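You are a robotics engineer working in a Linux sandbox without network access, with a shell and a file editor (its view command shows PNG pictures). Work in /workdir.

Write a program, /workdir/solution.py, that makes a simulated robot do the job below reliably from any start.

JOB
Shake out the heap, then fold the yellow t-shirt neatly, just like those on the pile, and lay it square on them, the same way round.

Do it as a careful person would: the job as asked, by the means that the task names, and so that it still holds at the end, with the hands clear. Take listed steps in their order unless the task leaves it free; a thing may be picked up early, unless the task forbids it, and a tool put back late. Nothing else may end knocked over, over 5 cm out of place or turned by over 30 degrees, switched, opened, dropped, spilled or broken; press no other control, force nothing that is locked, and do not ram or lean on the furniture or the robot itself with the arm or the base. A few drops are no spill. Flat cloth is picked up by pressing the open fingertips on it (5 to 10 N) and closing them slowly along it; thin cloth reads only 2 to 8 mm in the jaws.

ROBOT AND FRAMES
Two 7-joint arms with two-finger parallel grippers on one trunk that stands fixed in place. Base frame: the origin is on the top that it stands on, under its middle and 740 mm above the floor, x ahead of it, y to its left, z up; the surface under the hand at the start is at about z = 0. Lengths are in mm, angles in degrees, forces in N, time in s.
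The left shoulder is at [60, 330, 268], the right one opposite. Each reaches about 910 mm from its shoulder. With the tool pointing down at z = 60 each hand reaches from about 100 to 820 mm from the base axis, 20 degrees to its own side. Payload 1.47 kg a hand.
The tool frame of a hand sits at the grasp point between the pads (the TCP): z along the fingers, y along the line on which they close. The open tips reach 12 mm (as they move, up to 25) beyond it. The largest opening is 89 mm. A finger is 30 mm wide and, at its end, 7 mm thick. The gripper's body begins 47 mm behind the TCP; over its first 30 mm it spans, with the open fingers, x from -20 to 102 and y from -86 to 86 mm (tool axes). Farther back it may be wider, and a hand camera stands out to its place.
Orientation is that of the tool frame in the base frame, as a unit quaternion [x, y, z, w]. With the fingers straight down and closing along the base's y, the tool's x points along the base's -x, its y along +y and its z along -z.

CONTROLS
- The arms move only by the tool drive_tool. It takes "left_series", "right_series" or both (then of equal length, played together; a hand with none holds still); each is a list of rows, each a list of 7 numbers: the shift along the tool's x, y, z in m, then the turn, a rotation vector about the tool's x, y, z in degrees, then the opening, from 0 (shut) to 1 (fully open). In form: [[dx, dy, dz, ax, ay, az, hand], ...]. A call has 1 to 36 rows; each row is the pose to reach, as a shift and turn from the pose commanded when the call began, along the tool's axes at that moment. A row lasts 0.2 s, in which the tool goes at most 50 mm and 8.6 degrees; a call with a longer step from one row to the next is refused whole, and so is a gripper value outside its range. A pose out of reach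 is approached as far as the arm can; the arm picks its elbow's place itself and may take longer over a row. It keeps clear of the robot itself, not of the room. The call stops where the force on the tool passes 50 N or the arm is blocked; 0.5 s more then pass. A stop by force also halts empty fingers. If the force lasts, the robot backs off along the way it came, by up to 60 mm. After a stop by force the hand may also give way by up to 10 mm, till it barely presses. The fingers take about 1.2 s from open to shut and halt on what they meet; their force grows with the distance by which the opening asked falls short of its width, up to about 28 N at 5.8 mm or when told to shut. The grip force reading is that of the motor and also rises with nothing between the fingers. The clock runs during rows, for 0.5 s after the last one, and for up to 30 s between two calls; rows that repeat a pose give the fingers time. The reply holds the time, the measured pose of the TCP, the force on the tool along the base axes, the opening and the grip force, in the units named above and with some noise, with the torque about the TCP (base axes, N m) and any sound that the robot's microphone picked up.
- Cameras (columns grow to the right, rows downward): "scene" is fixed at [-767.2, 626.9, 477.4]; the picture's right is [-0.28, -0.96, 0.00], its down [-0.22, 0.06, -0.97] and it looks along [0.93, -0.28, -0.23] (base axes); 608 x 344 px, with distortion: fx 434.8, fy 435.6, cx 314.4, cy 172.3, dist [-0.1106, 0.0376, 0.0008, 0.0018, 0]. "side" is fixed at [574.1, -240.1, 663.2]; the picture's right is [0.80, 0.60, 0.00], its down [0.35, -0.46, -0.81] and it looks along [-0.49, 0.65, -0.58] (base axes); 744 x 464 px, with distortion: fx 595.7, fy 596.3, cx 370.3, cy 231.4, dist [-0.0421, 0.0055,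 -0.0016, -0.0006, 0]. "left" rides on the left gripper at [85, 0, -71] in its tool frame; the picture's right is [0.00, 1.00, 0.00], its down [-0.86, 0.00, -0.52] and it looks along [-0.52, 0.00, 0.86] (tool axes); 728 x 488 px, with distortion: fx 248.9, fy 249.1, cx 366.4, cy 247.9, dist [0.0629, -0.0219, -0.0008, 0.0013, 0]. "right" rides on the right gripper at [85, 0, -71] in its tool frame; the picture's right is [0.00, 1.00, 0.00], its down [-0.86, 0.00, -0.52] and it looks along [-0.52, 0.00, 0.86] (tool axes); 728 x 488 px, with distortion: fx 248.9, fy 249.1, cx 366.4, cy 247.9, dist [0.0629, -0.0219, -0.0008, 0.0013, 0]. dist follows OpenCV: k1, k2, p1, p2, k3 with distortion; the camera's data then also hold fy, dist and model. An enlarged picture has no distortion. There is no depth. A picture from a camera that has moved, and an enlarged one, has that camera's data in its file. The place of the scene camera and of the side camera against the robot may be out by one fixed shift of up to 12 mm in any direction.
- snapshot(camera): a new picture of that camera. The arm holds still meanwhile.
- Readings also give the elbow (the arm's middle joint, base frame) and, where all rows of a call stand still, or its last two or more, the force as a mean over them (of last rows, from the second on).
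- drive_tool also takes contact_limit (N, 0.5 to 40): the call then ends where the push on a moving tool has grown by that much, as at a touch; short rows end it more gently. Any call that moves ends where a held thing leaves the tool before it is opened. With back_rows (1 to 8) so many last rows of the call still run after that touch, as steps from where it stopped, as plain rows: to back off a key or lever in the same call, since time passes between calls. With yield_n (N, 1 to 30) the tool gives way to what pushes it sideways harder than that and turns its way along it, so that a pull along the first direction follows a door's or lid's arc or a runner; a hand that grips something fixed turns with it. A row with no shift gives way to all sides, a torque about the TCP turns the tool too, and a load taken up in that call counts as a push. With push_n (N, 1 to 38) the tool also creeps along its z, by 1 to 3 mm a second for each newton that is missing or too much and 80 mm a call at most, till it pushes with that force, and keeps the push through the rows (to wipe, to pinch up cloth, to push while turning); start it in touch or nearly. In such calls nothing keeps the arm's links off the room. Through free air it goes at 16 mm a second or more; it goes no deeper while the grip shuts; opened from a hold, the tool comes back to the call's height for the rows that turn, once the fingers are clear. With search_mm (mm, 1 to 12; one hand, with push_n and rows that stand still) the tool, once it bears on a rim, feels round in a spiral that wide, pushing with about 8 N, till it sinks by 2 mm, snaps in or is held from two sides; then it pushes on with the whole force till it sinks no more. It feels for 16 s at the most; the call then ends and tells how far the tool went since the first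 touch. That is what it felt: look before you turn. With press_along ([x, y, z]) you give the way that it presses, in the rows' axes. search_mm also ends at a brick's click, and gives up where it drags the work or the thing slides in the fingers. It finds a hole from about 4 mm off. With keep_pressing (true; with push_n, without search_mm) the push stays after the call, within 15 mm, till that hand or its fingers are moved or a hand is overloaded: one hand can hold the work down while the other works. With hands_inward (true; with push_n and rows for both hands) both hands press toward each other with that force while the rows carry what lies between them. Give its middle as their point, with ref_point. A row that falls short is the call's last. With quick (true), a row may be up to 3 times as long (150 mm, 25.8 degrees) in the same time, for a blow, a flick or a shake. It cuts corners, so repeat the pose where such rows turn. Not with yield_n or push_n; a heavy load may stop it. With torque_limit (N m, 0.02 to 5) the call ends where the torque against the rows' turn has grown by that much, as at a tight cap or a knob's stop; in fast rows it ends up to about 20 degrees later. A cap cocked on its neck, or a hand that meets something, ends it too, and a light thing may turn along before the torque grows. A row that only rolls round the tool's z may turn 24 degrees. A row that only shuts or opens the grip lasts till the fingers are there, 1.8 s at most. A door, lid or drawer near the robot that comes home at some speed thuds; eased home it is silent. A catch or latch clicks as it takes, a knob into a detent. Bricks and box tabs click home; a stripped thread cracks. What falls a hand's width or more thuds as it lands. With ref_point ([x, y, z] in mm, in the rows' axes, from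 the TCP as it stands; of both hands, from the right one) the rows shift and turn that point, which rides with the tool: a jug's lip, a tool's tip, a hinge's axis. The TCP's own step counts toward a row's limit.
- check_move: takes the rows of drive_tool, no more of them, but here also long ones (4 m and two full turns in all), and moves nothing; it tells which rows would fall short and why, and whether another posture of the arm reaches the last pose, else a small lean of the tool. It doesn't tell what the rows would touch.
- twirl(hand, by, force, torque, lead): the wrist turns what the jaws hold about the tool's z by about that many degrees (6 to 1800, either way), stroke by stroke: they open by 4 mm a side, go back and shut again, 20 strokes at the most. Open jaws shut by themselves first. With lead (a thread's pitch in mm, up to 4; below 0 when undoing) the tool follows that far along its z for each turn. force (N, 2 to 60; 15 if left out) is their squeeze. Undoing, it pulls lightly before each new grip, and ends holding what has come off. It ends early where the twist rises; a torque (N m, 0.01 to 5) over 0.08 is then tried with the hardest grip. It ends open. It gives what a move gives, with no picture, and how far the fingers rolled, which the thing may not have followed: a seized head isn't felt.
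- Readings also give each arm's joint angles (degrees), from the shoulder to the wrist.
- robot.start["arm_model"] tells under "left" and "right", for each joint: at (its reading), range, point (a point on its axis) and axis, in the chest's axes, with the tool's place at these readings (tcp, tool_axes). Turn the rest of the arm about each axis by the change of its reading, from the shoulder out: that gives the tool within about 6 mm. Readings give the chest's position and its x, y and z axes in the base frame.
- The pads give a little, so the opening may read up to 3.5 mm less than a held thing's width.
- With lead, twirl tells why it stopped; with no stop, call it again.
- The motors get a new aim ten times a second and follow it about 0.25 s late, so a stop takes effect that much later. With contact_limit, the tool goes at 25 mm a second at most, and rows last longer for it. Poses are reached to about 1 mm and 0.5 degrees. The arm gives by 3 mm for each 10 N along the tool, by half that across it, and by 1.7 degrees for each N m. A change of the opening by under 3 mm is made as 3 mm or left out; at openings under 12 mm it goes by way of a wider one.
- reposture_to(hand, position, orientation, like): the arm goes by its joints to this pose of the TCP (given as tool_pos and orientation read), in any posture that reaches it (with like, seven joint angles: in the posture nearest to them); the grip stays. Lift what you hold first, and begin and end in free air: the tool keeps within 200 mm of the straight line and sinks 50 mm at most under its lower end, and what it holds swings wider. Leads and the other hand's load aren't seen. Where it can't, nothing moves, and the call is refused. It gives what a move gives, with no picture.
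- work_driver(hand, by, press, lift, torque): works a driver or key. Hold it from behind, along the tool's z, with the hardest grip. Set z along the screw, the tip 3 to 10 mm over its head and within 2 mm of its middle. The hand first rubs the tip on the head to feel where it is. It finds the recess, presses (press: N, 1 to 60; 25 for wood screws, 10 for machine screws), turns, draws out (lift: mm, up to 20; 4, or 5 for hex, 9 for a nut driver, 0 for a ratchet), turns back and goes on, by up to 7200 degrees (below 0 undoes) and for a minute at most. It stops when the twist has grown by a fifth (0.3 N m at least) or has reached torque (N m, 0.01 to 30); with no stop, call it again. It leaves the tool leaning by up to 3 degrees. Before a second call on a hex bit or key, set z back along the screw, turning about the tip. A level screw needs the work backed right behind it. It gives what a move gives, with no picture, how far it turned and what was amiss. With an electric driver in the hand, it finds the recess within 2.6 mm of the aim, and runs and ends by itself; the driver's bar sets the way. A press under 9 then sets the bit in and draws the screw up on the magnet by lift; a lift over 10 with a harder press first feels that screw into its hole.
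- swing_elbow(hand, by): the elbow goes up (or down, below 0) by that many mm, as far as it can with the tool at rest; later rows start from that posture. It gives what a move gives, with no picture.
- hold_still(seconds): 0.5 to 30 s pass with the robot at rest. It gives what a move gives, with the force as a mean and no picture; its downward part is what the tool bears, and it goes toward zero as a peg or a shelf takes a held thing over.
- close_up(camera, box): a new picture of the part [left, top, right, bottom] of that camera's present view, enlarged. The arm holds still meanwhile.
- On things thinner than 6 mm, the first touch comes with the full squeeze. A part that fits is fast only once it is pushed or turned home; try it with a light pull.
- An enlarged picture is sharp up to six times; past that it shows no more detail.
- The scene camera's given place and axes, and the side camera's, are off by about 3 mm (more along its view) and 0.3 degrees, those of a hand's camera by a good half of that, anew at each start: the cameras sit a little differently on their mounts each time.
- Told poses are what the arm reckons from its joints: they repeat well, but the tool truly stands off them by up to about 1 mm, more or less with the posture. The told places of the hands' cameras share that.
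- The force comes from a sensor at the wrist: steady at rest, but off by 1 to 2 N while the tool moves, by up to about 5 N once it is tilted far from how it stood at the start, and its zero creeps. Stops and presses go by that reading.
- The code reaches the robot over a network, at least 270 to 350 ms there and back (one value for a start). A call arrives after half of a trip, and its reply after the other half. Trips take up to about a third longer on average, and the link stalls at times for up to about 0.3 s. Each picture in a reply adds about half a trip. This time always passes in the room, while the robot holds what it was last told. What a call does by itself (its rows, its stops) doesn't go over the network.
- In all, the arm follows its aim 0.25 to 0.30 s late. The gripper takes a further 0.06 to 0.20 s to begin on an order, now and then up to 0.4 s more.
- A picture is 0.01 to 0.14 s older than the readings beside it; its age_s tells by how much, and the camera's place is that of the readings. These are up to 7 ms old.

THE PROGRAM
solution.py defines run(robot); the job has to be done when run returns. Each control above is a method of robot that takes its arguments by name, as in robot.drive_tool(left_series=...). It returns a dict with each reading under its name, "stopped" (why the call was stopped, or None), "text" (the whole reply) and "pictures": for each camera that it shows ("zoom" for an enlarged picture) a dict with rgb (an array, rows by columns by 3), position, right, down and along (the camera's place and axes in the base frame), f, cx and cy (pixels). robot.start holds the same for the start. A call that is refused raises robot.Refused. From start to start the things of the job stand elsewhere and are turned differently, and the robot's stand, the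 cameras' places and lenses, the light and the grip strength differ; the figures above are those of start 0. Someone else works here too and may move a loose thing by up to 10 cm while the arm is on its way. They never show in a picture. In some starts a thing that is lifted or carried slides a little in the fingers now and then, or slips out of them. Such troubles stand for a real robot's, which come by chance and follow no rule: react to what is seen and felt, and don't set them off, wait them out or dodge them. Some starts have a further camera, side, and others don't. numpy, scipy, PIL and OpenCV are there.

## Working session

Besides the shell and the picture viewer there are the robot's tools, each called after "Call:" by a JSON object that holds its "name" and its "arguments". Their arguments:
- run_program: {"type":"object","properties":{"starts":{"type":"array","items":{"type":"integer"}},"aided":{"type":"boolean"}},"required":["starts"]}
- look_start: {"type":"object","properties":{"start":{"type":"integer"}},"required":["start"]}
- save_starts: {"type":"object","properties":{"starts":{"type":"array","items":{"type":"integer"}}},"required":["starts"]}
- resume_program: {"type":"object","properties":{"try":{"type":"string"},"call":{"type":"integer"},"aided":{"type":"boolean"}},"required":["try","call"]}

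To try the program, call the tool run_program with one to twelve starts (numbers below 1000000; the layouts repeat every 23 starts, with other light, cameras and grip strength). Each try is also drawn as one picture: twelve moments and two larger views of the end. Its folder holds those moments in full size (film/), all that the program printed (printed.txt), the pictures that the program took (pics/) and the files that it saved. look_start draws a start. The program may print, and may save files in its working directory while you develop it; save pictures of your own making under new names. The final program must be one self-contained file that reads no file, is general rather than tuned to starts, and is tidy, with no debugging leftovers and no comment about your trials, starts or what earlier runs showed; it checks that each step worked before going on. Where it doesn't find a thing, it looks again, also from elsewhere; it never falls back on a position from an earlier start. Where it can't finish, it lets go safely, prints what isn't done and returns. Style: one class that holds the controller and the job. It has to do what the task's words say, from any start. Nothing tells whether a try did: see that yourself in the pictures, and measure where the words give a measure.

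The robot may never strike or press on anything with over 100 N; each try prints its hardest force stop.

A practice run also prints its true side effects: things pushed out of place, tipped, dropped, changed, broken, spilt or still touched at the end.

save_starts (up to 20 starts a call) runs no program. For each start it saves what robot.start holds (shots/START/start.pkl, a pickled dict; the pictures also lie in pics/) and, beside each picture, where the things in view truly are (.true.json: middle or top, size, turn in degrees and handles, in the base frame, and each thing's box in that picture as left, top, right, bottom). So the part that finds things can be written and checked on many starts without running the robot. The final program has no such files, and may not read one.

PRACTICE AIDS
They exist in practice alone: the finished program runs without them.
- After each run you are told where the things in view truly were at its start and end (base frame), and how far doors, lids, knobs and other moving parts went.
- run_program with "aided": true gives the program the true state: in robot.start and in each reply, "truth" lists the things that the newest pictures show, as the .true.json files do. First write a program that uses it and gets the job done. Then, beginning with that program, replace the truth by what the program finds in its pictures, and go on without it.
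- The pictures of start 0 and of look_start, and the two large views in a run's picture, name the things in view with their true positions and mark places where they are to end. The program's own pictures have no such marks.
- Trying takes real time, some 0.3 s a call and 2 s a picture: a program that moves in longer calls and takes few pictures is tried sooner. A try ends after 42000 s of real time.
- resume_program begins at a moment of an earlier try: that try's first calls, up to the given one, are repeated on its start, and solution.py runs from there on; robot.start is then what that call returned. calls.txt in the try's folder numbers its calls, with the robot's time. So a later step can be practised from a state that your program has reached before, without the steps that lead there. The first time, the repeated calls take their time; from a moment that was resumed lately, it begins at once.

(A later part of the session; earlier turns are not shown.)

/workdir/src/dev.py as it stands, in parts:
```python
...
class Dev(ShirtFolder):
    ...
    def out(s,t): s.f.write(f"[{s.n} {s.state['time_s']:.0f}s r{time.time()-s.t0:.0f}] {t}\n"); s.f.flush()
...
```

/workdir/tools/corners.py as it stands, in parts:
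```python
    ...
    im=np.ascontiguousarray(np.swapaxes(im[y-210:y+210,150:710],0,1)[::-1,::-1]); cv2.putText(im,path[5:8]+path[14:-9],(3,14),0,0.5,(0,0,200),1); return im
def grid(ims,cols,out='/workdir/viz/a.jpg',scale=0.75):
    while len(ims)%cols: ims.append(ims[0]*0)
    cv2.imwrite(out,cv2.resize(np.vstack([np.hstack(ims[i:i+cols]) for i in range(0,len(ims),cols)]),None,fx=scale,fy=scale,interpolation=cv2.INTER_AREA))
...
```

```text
truly, at the start (base frame, mm): yellow t-shirt middle [245.0, 215.0, 28.0], its own corners (two of the hem, then the upper outer ends) [[183.0, 237.0, 2.0], [205.0, 148.0, 2.0], [234.0, 119.0, 1.0], [207.0, 300.0, 1.0]], the middle of its top edge [343.0, 187.0, 2.0], 20% lying open; folded yellow t-shirt middle [318.0, 478.0, 31.0], turned -88.0 degrees; address label middle [495.0, -10.0, 75.0], turned -90.0 degrees; folded yellow t-shirt middle [325.0, 478.0, 10.0], turned -88.0 degrees; label feeder middle [521.0, -10.0, 38.0], turned -90.0 degrees; brown carton left top flap middle [382.0, -175.0, 8.0], turned to 0.0 degrees (shut 90.0, open 0.0); brown carton left wall middle [295.0, -175.0, 8.0], turned to 2.0 degrees (shut 90.0, open 0.0); brown carton front top flap middle [386.0, -205.0, 2.0], turned to 0.0 degrees (shut 90.0, open 0.0); brown carton middle [295.0, -205.0, 2.0], turned -90.0 degrees; brown carton left bottom flap middle [207.0, -175.0, 8.0], turned to 0.0 degrees (shut 90.0, open 0.0)
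truly, at the end (base frame, mm): yellow t-shirt middle [318.0, 115.0, 8.0], its own corners (two of the hem, then the upper outer ends) [[447.0, 104.0, 13.0], [471.0, 277.0, 2.0], [194.0, 315.0, 25.0], [298.0, -99.0, 1.0]], the middle of its top edge [328.0, 133.0, 2.0], 60% lying open; brown carton back top flap middle [386.0, -374.0, 11.0], turned to 0.0 degrees (shut 90.0, open 0.0); brown carton back wall middle [294.0, -373.0, 11.0], turned to 178.0 degrees (shut 90.0, open 0.0); brown carton front top flap middle [388.0, -214.0, 2.0], turned to 0.1 degrees (shut 90.0, open 0.0); brown carton left top flap middle [385.0, -184.0, 8.0], turned to -0.0 degrees (shut 90.0, open 0.0); brown carton middle [297.0, -213.0, 2.0], turned -91.0 degrees; brown carton left wall middle [297.0, -183.0, 8.0], turned to 2.0 degrees (shut 90.0, open 0.0); brown carton back bottom flap middle [203.0, -371.0, 11.0], turned to 0.0 degrees (shut 90.0, open 0.0); brown carton front bottom flap middle [205.0, -212.0, 2.0], turned to 0.1 degrees (shut 90.0, open 0.0); brown carton left bottom flap middle [210.0, -182.0, 8.0], turned to -0.0 degrees (shut 90.0, open 0.0); address label middle [495.0, -10.0, 75.0], turned -90.0 degrees; label feeder middle [521.0, -10.0, 38.0], turned -90.0 degrees
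truly, parts that move: brown carton left top flap turns from 90 (shut) to 0 (open) degrees: 0 at the start, 0 to 0 on the way, -0 at the end; brown carton left wall turns from 90 (shut) to 0 (open) degrees: 2 at the start, 2 to 2 on the way, 2 at the end; brown carton front top flap turns from 90 (shut) to 0 (open) degrees: 0 at the start, 0 to 0.1 on the way, 0.1 at the end; brown carton left bottom flap turns from 90 (shut) to 0 (open) degrees: 0 at the start, 0 to 0 on the way, -0 at the end; brown carton back top flap turns from 90 (shut) to 0 (open) degrees: 0 at the start, 0 to 0 on the way, 0 at the end; brown carton back wall turns from 90 (shut) to 0 (open) degrees: 178 at the start, 178 to 178 on the way, 178 at the end; brown carton back bottom flap turns from 90 (shut) to 0 (open) degrees: 0 at the start, 0 to 0 on the way, 0 at the end; brown carton front bottom flap turns from 90 (shut) to 0 (open) degrees: 0 at the start, 0 to 0.1 on the way, 0.1 at the end
SystemError: enough

start 6: the program ran to its end; ended at 297 s after 116 calls; force stops 0; side effects: none; picture: runs/029_start6/film.png
truly, at the start (base frame, mm): yellow t-shirt middle [263.0, 307.0, 28.0], its own corners (two of the hem, then the upper outer ends) [[198.0, 317.0, 2.0], [237.0, 234.0, 2.0], [271.0, 211.0, 1.0], [209.0, 383.0, 1.0]], the middle of its top edge [365.0, 298.0, 2.0], 20% lying open; address label middle [495.0, 90.0, 75.0], turned -90.0 degrees; folded yellow t-shirt middle [338.0, 601.0, 31.0], turned -90.0 degrees; label feeder middle [521.0, 90.0, 38.0], turned -90.0 degrees; folded yellow t-shirt middle [343.0, 600.0, 10.0], turned -90.0 degrees; brown carton left top flap middle [382.0, -75.0, 8.0], turned to 0.0 degrees (shut 90.0,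 open 0.0); brown carton left wall middle [295.0, -75.0, 8.0], turned to 2.0 degrees (shut 90.0, open 0.0); brown carton front top flap middle [386.0, -105.0, 2.0], turned to 0.0 degrees (shut 90.0, open 0.0); brown carton middle [295.0, -105.0, 2.0], turned -90.0 degrees; brown carton left bottom flap middle [208.0, -75.0, 8.0], turned to 0.0 degrees (shut 90.0, open 0.0); brown carton front bottom flap middle [204.0, -105.0, 2.0], turned to 0.0 degrees (shut 90.0, open 0.0)
truly, at the end (base frame, mm): yellow t-shirt middle [427.0, 304.0, 5.0], its own corners (two of the hem, then the upper outer ends) [[610.0, 500.0, 3.0], [652.0, 208.0, 4.0], [389.0, 118.0, 7.0], [312.0, 466.0, 1.0]], the middle of its top edge [236.0, 265.0, 2.0], 89% lying open; brown carton back top flap middle [386.0, -265.0, 11.0], turned to 0.0 degrees (shut 90.0, open 0.0); brown carton back wall middle [295.0, -265.0, 11.0], turned to 178.0 degrees (shut 90.0, open 0.0); brown carton back bottom flap middle [204.0, -265.0, 11.0], turned to 0.0 degrees (shut 90.0, open 0.0); brown carton front top flap middle [386.0, -105.0, 2.0], turned to 0.0 degrees (shut 90.0, open 0.0); brown carton middle [295.0, -105.0, 2.0], turned -90.0 degrees; brown carton left top flap middle [382.0, -75.0, 8.0], turned to 0.0 degrees (shut 90.0, open 0.0); brown carton left wall middle [295.0, -75.0, 8.0], turned to 2.0 degrees (shut 90.0, open 0.0); brown carton front bottom flap middle [204.0, -105.0, 2.0], turned to 0.0 degrees (shut 90.0, open 0.0); address label middle [495.0, 90.0, 75.0], turned -90.0 degrees; brown carton left bottom flap middle [208.0, -75.0, 8.0], turned to 0.0 degrees (shut 90.0, open 0.0); label feeder middle [521.0, 90.0, 38.0], turned -90.0 degrees
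truly, parts that move: brown carton left top flap turns from 90 (shut) to 0 (open) degrees: 0 at the start, 0 to 0 on the way, 0 at the end; brown carton left wall turns from 90 (shut) to 0 (open) degrees: 2 at the start, 2 to 2 on the way, 2 at the end; brown carton front top flap turns from 90 (shut) to 0 (open) degrees: 0 at the start, 0 to 0 on the way, 0 at the end; brown carton left bottom flap turns from 90 (shut) to 0 (open) degrees: 0 at the start, 0 to 0 on the way, 0 at the end; brown carton front bottom flap turns from 90 (shut) to 0 (open) degrees: 0 at the start, 0 to 0 on the way, 0 at the end; brown carton back top flap turns from 90 (shut) to 0 (open) degrees: 0 at the start, 0 to 0 on the way, 0 at the end; brown carton back wall turns from 90 (shut) to 0 (open) degrees: 178 at the start, 178 to 178 on the way, 178 at the end; brown carton back bottom flap turns from 90 (shut) to 0 (open) degrees: 0 at the start, 0 to 0 on the way, 0 at the end
SystemError: enough

start 9: the program ran to its end; ended at 124 s after 52 calls; force stops 0; side effects: none; picture: runs/029_start9/film.png
truly, at the start (base frame, mm): yellow t-shirt middle [260.0, 129.0, 28.0], its own corners (two of the hem, then the upper outer ends) [[203.0, 163.0, 2.0], [208.0, 71.0, 2.0], [231.0, 37.0, 1.0], [238.0, 220.0, 1.0]], the middle of its top edge [351.0, 83.0, 2.0], 20% lying open; address label middle [495.0, -110.0, 75.0], turned -90.0 degrees; folded yellow t-shirt middle [325.0, 374.0, 31.0], turned -83.0 degrees; folded yellow t-shirt middle [332.0, 378.0, 10.0], turned -83.0 degrees; label feeder middle [521.0, -110.0, 38.0], turned -90.0 degrees; brown carton left top flap middle [382.0, -275.0, 8.0], turned to 0.0 degrees (shut 90.0, open 0.0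); brown carton left wall middle [295.0, -275.0, 8.0], turned to 2.0 degrees (shut 90.0, open 0.0)
truly, at the end (base frame, mm): yellow t-shirt middle [279.0, 75.0, 7.0], its own corners (two of the hem, then the upper outer ends) [[318.0, -184.0, 2.0], [401.0, -34.0, 12.0], [298.0, 223.0, 6.0], [438.0, 108.0, 1.0]], the middle of its top edge [247.0, 258.0, 2.0], 54% lying open; brown carton left bottom flap middle [207.0, -275.0, 8.0], turned to 0.0 degrees (shut 90.0, open 0.0); brown carton left wall middle [295.0, -275.0, 8.0], turned to 2.0 degrees (shut 90.0, open 0.0); brown carton middle [295.0, -305.0, 2.0], turned -90.0 degrees; brown carton front bottom flap middle [204.0, -305.0, 2.0], turned to 0.0 degrees (shut 90.0, open 0.0); brown carton left top flap middle [382.0, -275.0, 8.0], turned to 0.0 degrees (shut 90.0, open 0.0); brown carton front top flap middle [386.0, -305.0, 2.0], turned to 0.0 degrees (shut 90.0, open 0.0); folded yellow t-shirt middle [325.0, 374.0, 31.0], turned -83.0 degrees; address label middle [495.0, -110.0, 75.0], turned -90.0 degrees; folded yellow t-shirt middle [332.0, 378.0, 10.0], turned -83.0 degrees; label feeder middle [521.0, -110.0, 38.0], turned -90.0 degrees; brown carton back wall middle [295.0, -465.0, 11.0], turned to 178.0 degrees (shut 90.0, open 0.0); brown carton back bottom flap middle [203.0, -465.0, 11.0], turned to 0.0 degrees (shut 90.0, open 0.0); brown carton back top flap middle [386.0, -465.0, 11.0], turned to 0.0 degrees (shut 90.0, open 0.0)
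truly, parts that move: brown carton left top flap turns from 90 (shut) to 0 (open) degrees: 0 at the start, 0 to 0 on the way, 0 at the end; brown carton left wall turns from 90 (shut) to 0 (open) degrees: 2 at the start, 2 to 2 on the way, 2 at the end; brown carton front top flap turns from 90 (shut) to 0 (open) degrees: 0 at the start, 0 to 0 on the way, 0 at the end; brown carton left bottom flap turns from 90 (shut) to 0 (open) degrees: 0 at the start, 0 to 0 on the way, 0 at the end; brown carton front bottom flap turns from 90 (shut) to 0 (open) degrees: 0 at the start, 0 to 0 on the way, 0 at the end; brown carton back top flap turns from 90 (shut) to 0 (open) degrees: 0 at the start, 0 to 0 on the way, 0 at the end; brown carton back wall turns from 90 (shut) to 0 (open) degrees: 178 at the start, 178 to 178 on the way, 178 at the end; brown carton back bottom flap turns from 90 (shut) to 0 (open) degrees: 0 at the start, 0 to 0 on the way, 0 at the end
ocked (forearm on something outside); the commanded pose is now the measured one

start 10: the program ran to its end; ended at 262 s after 108 calls; force stops 0; side effects: none; picture: runs/029_start10/film.png
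truly, at the start (base frame, mm): yellow t-shirt middle [305.0, 305.0, 28.0], its own corners (two of the hem, then the upper outer ends) [[241.0, 320.0, 2.0], [274.0, 234.0, 2.0], [306.0, 208.0, 1.0], [257.0, 385.0, 1.0]], the middle of its top edge [406.0, 288.0, 2.0], 20% lying open; address label middle [495.0, 90.0, 75.0], turned -90.0 degrees; label feeder middle [521.0, 90.0, 38.0], turned -90.0 degrees; brown carton left top flap middle [382.0, -75.0, 8.0], turned to 0.0 degrees (shut 90.0, open 0.0); brown carton front top flap middle [386.0, -105.0, 2.0], turned to 0.0 degrees (shut 90.0, open 0.0); brown carton left wall middle [295.0, -75.0, 8.0], turned to 2.0 degrees (shut 90.0, open 0.0); brown carton middle [295.0, -105.0, 2.0], turned -90.0 degrees; brown carton left bottom flap middle [208.0, -75.0, 8.0], turned to 0.0 degrees (shut 90.0, open 0.0); brown carton front bottom flap middle [204.0, -105.0, 2.0], turned to 0.0 degrees (shut 90.0, open 0.0); folded yellow t-shirt middle [177.0, 584.0, 31.0], turned -96.0 degrees; brown carton back top flap middle [386.0, -265.0, 11.0], turned to 0.0 degrees (shut 90.0, open 0.0); folded yellow t-shirt middle [181.0, 578.0, 10.0], turned -96.0 degrees; brown carton back wall middle [295.0, -265.0, 11.0], turned to 178.0 degrees (shut 90.0, open 0.0)
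truly, at the end (base frame, mm): yellow t-shirt middle [334.0, 340.0, 11.0], its own corners (two of the hem, then the upper outer ends) [[559.0, 242.0, 8.0], [511.0, 478.0, 2.0], [330.0, 437.0, 1.0], [208.0, 147.0, 5.0]], the middle of its top edge [219.0, 400.0, 32.0], 59% lying open; brown carton back top flap middle [386.0, -265.0, 11.0], turned to 0.0 degrees (shut 90.0, open 0.0); brown carton back wall middle [295.0, -265.0, 11.0], turned to 178.0 degrees (shut 90.0, open 0.0); brown carton back bottom flap middle [204.0, -265.0, 11.0], turned to 0.0 degrees (shut 90.0, open 0.0); brown carton front top flap middle [386.0, -105.0, 2.0], turned to 0.0 degrees (shut 90.0, open 0.0); brown carton middle [295.0, -105.0, 2.0], turned -90.0 degrees; brown carton left top flap middle [382.0, -75.0, 8.0], turned to 0.0 degrees (shut 90.0, open 0.0); brown carton left wall middle [295.0, -75.0, 8.0], turned to 2.0 degrees (shut 90.0, open 0.0); brown carton front bottom flap middle [204.0, -105.0, 2.0], turned to 0.0 degrees (shut 90.0, open 0.0); address label middle [495.0, 89.0, 75.0], turned -89.0 degrees; brown carton left bottom flap middle [208.0, -75.0, 8.0], turned to 0.0 degrees (shut 90.0, open 0.0); label feeder middle [521.0, 89.0, 38.0], turned -89.0 degrees
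truly, parts that move: brown carton left top flap turns from 90 (shut) to 0 (open) degrees: 0 at the start, 0 to 0 on the way, 0 at the end; brown carton front top flap turns from 90 (shut) to 0 (open) degrees: 0 at the start, 0 to 0 on the way, 0 at the end; brown carton left wall turns from 90 (shut) to 0 (open) degrees: 2 at the start, 2 to 2 on the way, 2 at the end; brown carton left bottom flap turns from 90 (shut) to 0 (open) degrees: 0 at the start, 0 to 0 on the way, 0 at the end; brown carton front bottom flap turns from 90 (shut) to 0 (open) degrees: 0 at the start, 0 to 0 on the way, 0 at the end; brown carton back top flap turns from 90 (shut) to 0 (open) degrees: 0 at the start, 0 to 0 on the way, 0 at the end; brown carton back wall turns from 90 (shut) to 0 (open) degrees: 178 at the start, 178 to 178 on the way, 178 at the end; brown carton back bottom flap turns from 90 (shut) to 0 (open) degrees: 0 at the start, 0 to 0 on the way, 0 at the end
SystemError: enough

start 12: the program ran to its end; ended at 142 s after 58 calls; force stops 0; side effects: none; picture: runs/029_start12/film.png
truly, at the start (base frame, mm): yellow t-shirt middle [233.0, 98.0, 28.0], its own corners (two of the hem, then the upper outer ends) [[170.0, 114.0, 2.0], [200.0, 28.0, 2.0], [232.0, 1.0, 1.0], [187.0, 179.0, 1.0]], the middle of its top edge [333.0, 80.0, 2.0], 20% lying open; folded yellow t-shirt middle [371.0, 363.0, 31.0], turned -82.0 degrees; address label middle [495.0, -110.0, 75.0], turned -90.0 degrees; folded yellow t-shirt middle [377.0, 368.0, 10.0], turned -82.0 degrees; label feeder middle [521.0, -110.0, 38.0], turned -90.0 degrees; brown carton left top flap middle [382.0, -275.0, 8.0], turned to 0.0 degrees (shut 90.0, open 0.0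)
truly, at the end (base frame, mm): yellow t-shirt middle [290.0, 18.0, 6.0], its own corners (two of the hem, then the upper outer ends) [[273.0, -270.0, 18.0], [352.0, -1.0, 2.0], [133.0, 183.0, 26.0], [514.0, -24.0, 4.0]], the middle of its top edge [364.0, 176.0, 2.0], 71% lying open; folded yellow t-shirt middle [371.0, 363.0, 31.0], turned -82.0 degrees; brown carton left top flap middle [382.0, -275.0, 8.0], turned to 0.0 degrees (shut 90.0, open 0.0); brown carton left wall middle [295.0, -275.0, 8.0], turned to 2.0 degrees (shut 90.0, open 0.0); brown carton front top flap middle [386.0, -305.0, 2.0], turned to 0.0 degrees (shut 90.0, open 0.0); brown carton middle [295.0, -305.0, 2.0], turned -90.0 degrees; address label middle [495.0, -110.0, 75.0], turned -90.0 degrees; folded yellow t-shirt middle [377.0, 368.0, 10.0], turned -82.0 degrees; brown carton left bottom flap middle [207.0, -275.0, 8.0], turned to 0.0 degrees (shut 90.0, open 0.0); brown carton back top flap middle [386.0, -465.0, 11.0], turned to 0.0 degrees (shut 90.0, open 0.0); brown carton front bottom flap middle [204.0, -305.0, 2.0], turned to 0.0 degrees (shut 90.0, open 0.0); brown carton back wall middle [295.0, -465.0, 11.0], turned to 178.0 degrees (shut 90.0, open 0.0); label feeder middle [521.0, -110.0, 38.0], turned -90.0 degrees; brown carton back bottom flap middle [203.0, -465.0, 11.0], turned to 0.0 degrees (shut 90.0, open 0.0)
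truly, parts that move: brown carton left top flap turns from 90 (shut) to 0 (open) degrees: 0 at the start, 0 to 0 on the way, 0 at the end; brown carton left wall turns from 90 (shut) to 0 (open) degrees: 2 at the start, 2 to 2 on the way, 2 at the end; brown carton front top flap turns from 90 (shut) to 0 (open) degrees: 0 at the start, 0 to 0 on the way, 0 at the end; brown carton left bottom flap turns from 90 (shut) to 0 (open) degrees: 0 at the start, 0 to 0 on the way, 0 at the end; brown carton front bottom flap turns from 90 (shut) to 0 (open) degrees: 0 at the start, 0 to 0 on the way, 0 at the end; brown carton back top flap turns from 90 (shut) to 0 (open) degrees: 0 at the start, 0 to 0 on the way, 0 at the end; brown carton back wall turns from 90 (shut) to 0 (open) degrees: 178 at the start, 178 to 178 on the way, 178 at the end; brown carton back bottom flap turns from 90 (shut) to 0 (open) degrees: 0 at the start, 0 to 0 on the way, 0 at the end
ocked (forearm on something outside); the commanded pose is now the measured one

start 14: the program ran to its end; ended at 293 s after 122 calls; force stops 0; side effects: none; picture: runs/029_start14/film.png
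truly, at the start (base frame, mm): yellow t-shirt middle [220.0, 157.0, 28.0], its own corners (two of the hem, then the upper outer ends) [[159.0, 181.0, 2.0], [178.0, 92.0, 2.0], [206.0, 61.0, 1.0], [184.0, 243.0, 1.0]], the middle of its top edge [317.0, 126.0, 2.0], 20% lying open; folded yellow t-shirt middle [251.0, 435.0, 31.0], turned -96.0 degrees; folded yellow t-shirt middle [255.0, 429.0, 10.0], turned -96.0 degrees; brown carton back top flap middle [386.0, -415.0, 11.0], turned to 0.0 degrees (shut 90.0, open 0.0); brown carton front top flap middle [386.0, -255.0, 2.0], turned to 0.0 degrees (shut 90.0, open 0.0); brown carton left top flap middle [382.0, -225.0, 8.0], turned to 0.0 degrees (shut 90.0, open 0.0); address label middle [495.0, -60.0, 75.0], turned -90.0 degrees; label feeder middle [521.0, -60.0, 38.0], turned -90.0 degrees; brown carton back wall middle [295.0, -415.0, 11.0], turned to 178.0 degrees (shut 90.0, open 0.0); brown carton middle [295.0, -255.0, 2.0], turned -90.0 degrees; brown carton left wall middle [295.0, -225.0, 8.0], turned to 2.0 degrees (shut 90.0, open 0.0)
truly, at the end (base frame, mm): yellow t-shirt middle [297.0, 84.0, 28.0], its own corners (two of the hem, then the upper outer ends) [[419.0, 90.0, 3.0], [323.0, 139.0, 1.0], [373.0, 154.0, 1.0], [307.0, 103.0, 76.0]], the middle of its top edge [375.0, 84.0, 43.0], 20% lying open; brown carton left top flap middle [383.0, -232.0, 8.0], turned to -0.0 degrees (shut 90.0, open 0.0); brown carton front top flap middle [387.0, -262.0, 2.0], turned to 0.1 degrees (shut 90.0, open 0.0); brown carton left wall middle [296.0, -232.0, 8.0], turned to 2.0 degrees (shut 90.0, open 0.0); brown carton middle [296.0, -262.0, 2.0], turned -90.0 degrees; brown carton back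 top flap middle [388.0, -422.0, 11.0], turned to 0.0 degrees (shut 90.0, open 0.0); brown carton back wall middle [296.0, -422.0, 11.0], turned to 178.0 degrees (shut 90.0, open 0.0); brown carton left bottom flap middle [208.0, -232.0, 8.0], turned to -0.0 degrees (shut 90.0, open 0.0); brown carton front bottom flap middle [204.0, -262.0, 2.0], turned to 0.1 degrees (shut 90.0, open 0.0); brown carton back bottom flap middle [205.0, -422.0, 11.0], turned to 0.0 degrees (shut 90.0, open 0.0); address label middle [495.0, -60.0, 75.0], turned -90.0 degrees; label feeder middle [521.0, -60.0, 38.0], turned -90.0 degrees
truly, parts that move: brown carton back top flap turns from 90 (shut) to 0 (open) degrees: 0 at the start, 0 to 0 on the way, 0 at the end; brown carton front top flap turns from 90 (shut) to 0 (open) degrees: 0 at the start, 0 to 0.1 on the way, 0.1 at the end; brown carton left top flap turns from 90 (shut) to 0 (open) degrees: 0 at the start, 0 to 0 on the way, -0 at the end; brown carton back wall turns from 90 (shut) to 0 (open) degrees: 178 at the start, 178 to 178 on the way, 178 at the end; brown carton left wall turns from 90 (shut) to 0 (open) degrees: 2 at the start, 2 to 2 on the way, 2 at the end; brown carton left bottom flap turns from 90 (shut) to 0 (open) degrees: 0 at the start, 0 to 0 on the way, -0 at the end; brown carton front bottom flap turns from 90 (shut) to 0 (open) degrees: 0 at the start, 0 to 0.1 on the way, 0.1 at the end; brown carton back bottom flap turns from 90 (shut) to 0 (open) degrees: 0 at the start, 0 to 0 on the way, 0 at the end
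SystemError: enough

start 17: the program ran to its end; ended at 310 s after 122 calls; force stops 0; side effects: none; picture: runs/029_start17/film.png
truly, at the start (base frame, mm): yellow t-shirt middle [261.0, 304.0, 28.0], its own corners (two of the hem, then the upper outer ends) [[196.0, 300.0, 2.0], [251.0, 227.0, 2.0], [289.0, 211.0, 1.0], [193.0, 367.0, 1.0]], the middle of its top edge [363.0, 316.0, 2.0], 20% lying open; address label middle [495.0, 90.0, 75.0], turned -90.0 degrees; label feeder middle [521.0, 90.0, 38.0], turned -90.0 degrees; folded yellow t-shirt middle [329.0, 574.0, 31.0], turned -80.0 degrees; brown carton left top flap middle [382.0, -75.0, 8.0], turned to 0.0 degrees (shut 90.0, open 0.0); brown carton front top flap middle [386.0, -105.0, 2.0], turned to 0.0 degrees (shut 90.0, open 0.0); folded yellow t-shirt middle [335.0, 579.0, 10.0], turned -80.0 degrees; brown carton left wall middle [295.0, -75.0, 8.0], turned to 2.0 degrees (shut 90.0, open 0.0); brown carton middle [295.0, -105.0, 2.0], turned -90.0 degrees; brown carton left bottom flap middle [208.0, -75.0, 8.0], turned to 0.0 degrees (shut 90.0, open 0.0); brown carton back top flap middle [386.0, -265.0, 11.0], turned to 0.0 degrees (shut 90.0, open 0.0); brown carton front bottom flap middle [204.0, -105.0, 2.0], turned to 0.0 degrees (shut 90.0, open 0.0); brown carton back wall middle [295.0, -265.0, 11.0], turned to 178.0 degrees (shut 90.0, open 0.0)
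truly, at the end (base frame, mm): yellow t-shirt middle [418.0, 282.0, 11.0], its own corners (two of the hem, then the upper outer ends) [[394.0, 266.0, 22.0], [652.0, 396.0, 2.0], [428.0, 247.0, 1.0], [337.0, 82.0, 11.0]], the middle of its top edge [249.0, 268.0, 2.0], 48% lying open; brown carton back top flap middle [386.0, -265.0, 11.0], turned to 0.0 degrees (shut 90.0, open 0.0); brown carton back wall middle [295.0, -265.0, 11.0], turned to 178.0 degrees (shut 90.0, open 0.0); brown carton back bottom flap middle [204.0, -265.0, 11.0], turned to 0.0 degrees (shut 90.0, open 0.0); brown carton front top flap middle [386.0, -105.0, 2.0], turned to -0.0 degrees (shut 90.0, open 0.0); brown carton middle [295.0, -105.0, 2.0], turned -90.0 degrees; brown carton left top flap middle [382.0, -75.0, 8.0], turned to 0.0 degrees (shut 90.0, open 0.0); brown carton left wall middle [295.0, -75.0, 8.0], turned to 2.0 degrees (shut 90.0, open 0.0); address label middle [495.0, 90.0, 75.0], turned -90.0 degrees; brown carton front bottom flap middle [204.0, -105.0, 2.0], turned to -0.0 degrees (shut 90.0, open 0.0); brown carton left bottom flap middle [208.0, -75.0, 8.0], turned to 0.0 degrees (shut 90.0, open 0.0); label feeder middle [521.0, 90.0, 38.0], turned -90.0 degrees
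truly, parts that move: brown carton left top flap turns from 90 (shut) to 0 (open) degrees: 0 at the start, 0 to 0 on the way, 0 at the end; brown carton front top flap turns from 90 (shut) to 0 (open) degrees: 0 at the start, 0 to 0 on the way, -0 at the end; brown carton left wall turns from 90 (shut) to 0 (open) degrees: 2 at the start, 2 to 2 on the way, 2 at the end; brown carton left bottom flap turns from 90 (shut) to 0 (open) degrees: 0 at the start, 0 to 0 on the way, 0 at the end; brown carton back top flap turns from 90 (shut) to 0 (open) degrees: 0 at the start, 0 to 0 on the way, 0 at the end; brown carton front bottom flap turns from 90 (shut) to 0 (open) degrees: 0 at the start, 0 to 0 on the way, -0 at the end; brown carton back wall turns from 90 (shut) to 0 (open) degrees: 178 at the start, 178 to 178 on the way, 178 at the end; brown carton back bottom flap turns from 90 (shut) to 0 (open) degrees: 0 at the start, 0 to 0 on the way, 0 at the end
SystemError: enough

start 19: the program ran to its end; ended at 262 s after 111 calls; force stops 1, the hardest at 69 N; side effects: none; picture: runs/029_start19/film.png
truly, at the start (base frame, mm): yellow t-shirt middle [341.0, 138.0, 28.0], its own corners (two of the hem, then the upper outer ends) [[282.0, 166.0, 2.0], [295.0, 75.0, 2.0], [321.0, 43.0, 1.0], [312.0, 226.0, 1.0]], the middle of its top edge [436.0, 100.0, 2.0], 20% lying open; address label middle [495.0, -110.0, 75.0], turned -90.0 degrees; folded yellow t-shirt middle [367.0, 390.0, 31.0], turned -88.0 degrees; label feeder middle [521.0, -110.0, 38.0], turned -90.0 degrees; folded yellow t-shirt middle [374.0, 390.0, 10.0], turned -88.0 degrees; brown carton left top flap middle [382.0, -275.0, 8.0], turned to 0.0 degrees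 (shut 90.0, open 0.0); brown carton left wall middle [295.0, -275.0, 8.0], turned to 2.0 degrees (shut 90.0, open 0.0)
truly, at the end (base frame, mm): yellow t-shirt middle [591.0, 35.0, 21.0], its own corners (two of the hem, then the upper outer ends) [[594.0, 275.0, 5.0], [652.0, 64.0, 1.0], [475.0, 9.0, 1.0], [629.0, 36.0, 1.0]], the middle of its top edge [492.0, 28.0, 16.0], 26% lying open; brown carton left top flap middle [382.0, -275.0, 8.0], turned to 0.0 degrees (shut 90.0, open 0.0); brown carton left wall middle [295.0, -275.0, 8.0], turned to 2.0 degrees (shut 90.0, open 0.0); brown carton front top flap middle [386.0, -305.0, 2.0], turned to 0.0 degrees (shut 90.0, open 0.0); brown carton middle [295.0, -305.0, 2.0], turned -90.0 degrees; address label middle [495.0, -110.0, 75.0], turned -90.0 degrees; brown carton left bottom flap middle [207.0, -275.0, 8.0], turned to 0.0 degrees (shut 90.0, open 0.0); brown carton front bottom flap middle [204.0, -305.0, 2.0], turned to 0.0 degrees (shut 90.0, open 0.0); brown carton back top flap middle [386.0, -465.0, 11.0], turned to 0.0 degrees (shut 90.0, open 0.0); brown carton back wall middle [295.0, -465.0, 11.0], turned to 178.0 degrees (shut 90.0, open 0.0); brown carton back bottom flap middle [203.0, -465.0, 11.0], turned to 0.0 degrees (shut 90.0, open 0.0); label feeder middle [521.0, -110.0, 38.0], turned -90.0 degrees
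truly, parts that move: brown carton left top flap turns from 90 (shut) to 0 (open) degrees: 0 at the start, 0 to 0 on the way, 0 at the end; brown carton left wall turns from 90 (shut) to 0 (open) degrees: 2 at the start, 2 to 2 on the way, 2 at the end; brown carton front top flap turns from 90 (shut) to 0 (open) degrees: 0 at the start, 0 to 0 on the way, 0 at the end; brown carton left bottom flap turns from 90 (shut) to 0 (open) degrees: 0 at the start, 0 to 0 on the way, 0 at the end; brown carton front bottom flap turns from 90 (shut) to 0 (open) degrees: 0 at the start, 0 to 0 on the way, 0 at the end; brown carton back top flap turns from 90 (shut) to 0 (open) degrees: 0 at the start, 0 to 0 on the way, 0 at the end; brown carton back wall turns from 90 (shut) to 0 (open) degrees: 178 at the start, 178 to 178 on the way, 178 at the end; brown carton back bottom flap turns from 90 (shut) to 0 (open) degrees: 0 at the start, 0 to 0 on the way, 0 at the end
SystemError: enough

start 21: the program ran to its end; ended at 93 s after 38 calls; force stops 0; side effects: none; picture: runs/029_start21/film.png
truly, at the start (base frame, mm): yellow t-shirt middle [293.0, 126.0, 28.0], its own corners (two of the hem, then the upper outer ends) [[231.0, 149.0, 2.0], [252.0, 60.0, 2.0], [281.0, 30.0, 1.0], [255.0, 212.0, 1.0]], the middle of its top edge [390.0, 97.0, 2.0], 21% lying open; address label middle [495.0, -110.0, 75.0], turned -90.0 degrees; folded yellow t-shirt middle [349.0, 379.0, 31.0], turned -96.0 degrees; label feeder middle [521.0, -110.0, 38.0], turned -90.0 degrees; folded yellow t-shirt middle [353.0, 373.0, 10.0], turned -96.0 degrees
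truly, at the end (base frame, mm): yellow t-shirt middle [323.0, 41.0, 9.0], its own corners (two of the hem, then the upper outer ends) [[386.0, -50.0, 22.0], [327.0, 18.0, 6.0], [174.0, 254.0, 7.0], [536.0, -36.0, 6.0]], the middle of its top edge [422.0, 185.0, 4.0], 61% lying open; brown carton left bottom flap middle [207.0, -275.0, 8.0], turned to 0.0 degrees (shut 90.0, open 0.0); brown carton left wall middle [295.0, -275.0, 8.0], turned to 2.0 degrees (shut 90.0, open 0.0); folded yellow t-shirt middle [349.0, 379.0, 31.0], turned -96.0 degrees; folded yellow t-shirt middle [353.0, 373.0, 10.0], turned -96.0 degrees; brown carton front bottom flap middle [204.0, -305.0, 2.0], turned to 0.0 degrees (shut 90.0, open 0.0); address label middle [495.0, -110.0, 75.0], turned -90.0 degrees; brown carton middle [295.0, -305.0, 2.0], turned -90.0 degrees; brown carton left top flap middle [382.0, -275.0, 8.0], turned to 0.0 degrees (shut 90.0, open 0.0); label feeder middle [521.0, -110.0, 38.0], turned -90.0 degrees; brown carton front top flap middle [386.0, -305.0, 2.0], turned to 0.0 degrees (shut 90.0, open 0.0); brown carton back bottom flap middle [203.0, -465.0, 11.0], turned to 0.0 degrees (shut 90.0, open 0.0); brown carton back wall middle [295.0, -465.0, 11.0], turned to 178.0 degrees (shut 90.0, open 0.0); brown carton back top flap middle [386.0, -465.0, 11.0], turned to 0.0 degrees (shut 90.0, open 0.0)
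truly, parts that move: brown carton left top flap turns from 90 (shut) to 0 (open) degrees: 0 at the start, 0 to 0 on the way, 0 at the end; brown carton left wall turns from 90 (shut) to 0 (open) degrees: 2 at the start, 2 to 2 on the way, 2 at the end; brown carton front top flap turns from 90 (shut) to 0 (open) degrees: 0 at the start, 0 to 0 on the way, 0 at the end; brown carton left bottom flap turns from 90 (shut) to 0 (open) degrees: 0 at the start, 0 to 0 on the way, 0 at the end; brown carton front bottom flap turns from 90 (shut) to 0 (open) degrees: 0 at the start, 0 to 0 on the way, 0 at the end; brown carton back top flap turns from 90 (shut) to 0 (open) degrees: 0 at the start, 0 to 0 on the way, 0 at the end; brown carton back wall turns from 90 (shut) to 0 (open) degrees: 178 at the start, 178 to 178 on the way, 178 at the end; brown carton back bottom flap turns from 90 (shut) to 0 (open) degrees: 0 at the start, 0 to 0 on the way, 0 at the end
ocked (forearm on something outside); the commanded pose is now the measured one
```

```bash
cd /workdir; cat > tools/seq.py <<'E'
import sys,re,glob
for d in sorted(glob.glob(f'/workdir/runs/{sys.argv[1]}_start*'),key=lambda d:int(d.split('start')[1])):
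    L=open(d+'/log.txt').read().split('\n'); out=[]
    for l in L:
        m=re.search(r'# >> (\w+)',l)
        if m: out.append(m[1].replace('shake_','').replace('by_',''))
        m=re.search(r'open=([\d.]+)',l)
        if m and out and '%' not in out[-1]: out[-1]+=f'{float(m[1])*100:.0f}%'
        m=re.search(r'# setback (.{0,45})',l)
        if m: out.append('!!'+m[1])
    print(d.split('start')[1],re.findall(r'r(\d+)\]',L[-2])[-1:],' '.join(out))
E
python3 tools/seq.py 029; for s in 3 9 12 21; do grep -B2 -m1 -E "blocked" runs/029_start$s/log.txt | cut -c1-230; done; grep -B3 -A1 -m1 -E "!! " runs/029_start19/log.txt | cut -c1-250
```

```text
0 ['3060'] heap30% pair60% hem90% hem !!the cloth slipped from the right hand  set_down30% heap20% corner40%
2 ['3171'] heap30% corner30% pair60% hem80% corner30% pair60% hem90%
3 ['1528'] heap30% corner30% pair !!stopped in row 4 (left hand): the arm was blo set_down
5 ['3045'] heap30% corner40% pair40% pair !!the left hand fell short  set_down80% heap20% corner40% pair60%
6 ['3102'] heap30% corner30% corner40% pair80% pair80% pair70% hem90%
9 ['1531'] heap30% corner30% pair !!stopped in row 3 (left hand): the arm was blo set_down
10 ['3016'] heap30% hem60% pair60% hem90% corner30% pair60%
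12 ['1496'] heap30% corner50% pair70% pair !!the left hand fell short  set_down
14 ['3142'] heap30% pair70% hem80% pair70% pair70% pair !!the cloth slipped from the left hand  set_down30% heap20%
17 ['3074'] heap30% corner30% pair40% hem70% pair60% hem !!no room for the right hand  set_down60% heap30% corner50%
19 ['3034'] heap30% pair !!the left hand fell short  set_down50% heap20% corner !!stopped in row 4 (left hand): the arm was blo set_down40% heap20% hem30% corner !!stopped in row 3 (left hand): the force on th set_down30%
21 ['1234'] heap30% pair !!stopped in row 4 (left hand): the arm was blo set_down
[47 112s r1467]   l[196,221,25]t11 F2 w3.6 r[282,-194,25]t0 F1 w7.2 [41,-30,-6,177,-2,44,140] [33,-19,-2,171,-2,28,-69] drive  
[48 113s r1497]   l[196,220,25]t11 F1 w21.6 r[282,-194,25]t0 F0 w22.0 [41,-30,-6,177,-2,44,140] [33,-18,-2,171,-2,28,-69] drive  
[49 116s r1525]   l[175,216,57]t12 F1 w21.6 r[262,-197,59]t0 F0 w22.0 [40,-41,3,176,4,57,142] [34,-33,-1,173,-1,39,-68] drive  stopped in row 4 (left hand): the arm was blocked (forearm on something outside); the comm
[48 118s r1503]   l[177,216,26]t15 F1 w22.0 r[271,-153,24]t0 F0 w22.4 [31,-30,17,175,11,48,140] [41,-15,-2,168,-1,27,-63] drive  
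[49 119s r1528]   l[156,210,70]t14 F0 w22.4 r[250,-158,70]t0 F1 w22.4 [37,-45,16,174,13,64,144] [42,-31,0,170,0,41,-62] drive  
[50 121s r1529]   l[156,211,88]t11 F1 w22.4 r[252,-158,89]t0 F1 w22.4 [36,-54,12,175,13,69,140] [42,-34,0,168,0,45,-62] drive  stopped in row 3 (left hand): the arm was blocked (forearm on something outside); the comm
[54 133s r1490] # >> shake_by_pair 
[54 133s r1490] # pinch g={l:([141,188,0] [0,0] 93.6) r:([436,-50,0] [0,0] 138.6)}
[55 137s r1492]   l[181,175,217]t15 F1 w89.0 r[350,-300,300]t0 F0 w88.3 [38,-47,2,152,10,87,117] [5,-37,0,134,0,83,6] repos  stopped (left hand): the arm was blocked (forearm on something outside); the commanded pos
[34 86s r1182]   l[207,191,25]t5 F1 w4.0 r[251,-53,25]t0 F1 w5.1 [38,-30,4,178,9,37,134] [72,-4,-17,156,-3,27,-43] drive  
[35 88s r1210]   l[208,190,25]t5 F0 w22.0 r[251,-53,24]t0 F0 w22.0 [38,-30,4,178,9,37,134] [72,-4,-17,157,-3,27,-43] drive  
[36 90s r1231]   l[185,187,67]t5 F0 w22.0 r[229,-57,68]t0 F0 w22.0 [41,-47,7,178,10,53,139] [75,-15,-18,157,-7,37,-37] drive  stopped in row 4 (left hand): the arm was blocked (forearm on something outside); the comm
```

```bash
cd /workdir; cat > tools/rows.py <<'E'
import sys,glob,cv2,numpy as np
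# rows.py run starts [first [cols [width]]]
run=sys.argv[1]; first=int(sys.argv[3]) if len(sys.argv)>3 else 2; cols=int(sys.argv[4]) if len(sys.argv)>4 else 7; w=int(sys.argv[5]) if len(sys.argv)>5 else 270; rows=[]
for s in sys.argv[2].split(','):
    fs=sorted(glob.glob(f'/workdir/runs/{run}_start{s}/v*.jpg')); fs=fs[first:][:cols] if first>=0 else fs[first:]; ims=[]
    for f in fs:
        im=cv2.imread(f); im=im[:,40:680]; im=cv2.resize(im,(w,int(w*630/640)),interpolation=cv2.INTER_AREA); cv2.putText(im,s+' '+f.split('/')[-1][:3],(2,12),0,0.45,(0,0,255),1); ims.append(im)
    while len(ims)<cols: ims.append(np.zeros((int(w*630/640),w,3),np.uint8))
    rows.append(np.hstack(ims))
cv2.imwrite('/workdir/viz/a.jpg',np.vstack(rows),[1,92])
E
python3 tools/rows.py 029 0,2,6,10
```

```text
(no output)
```

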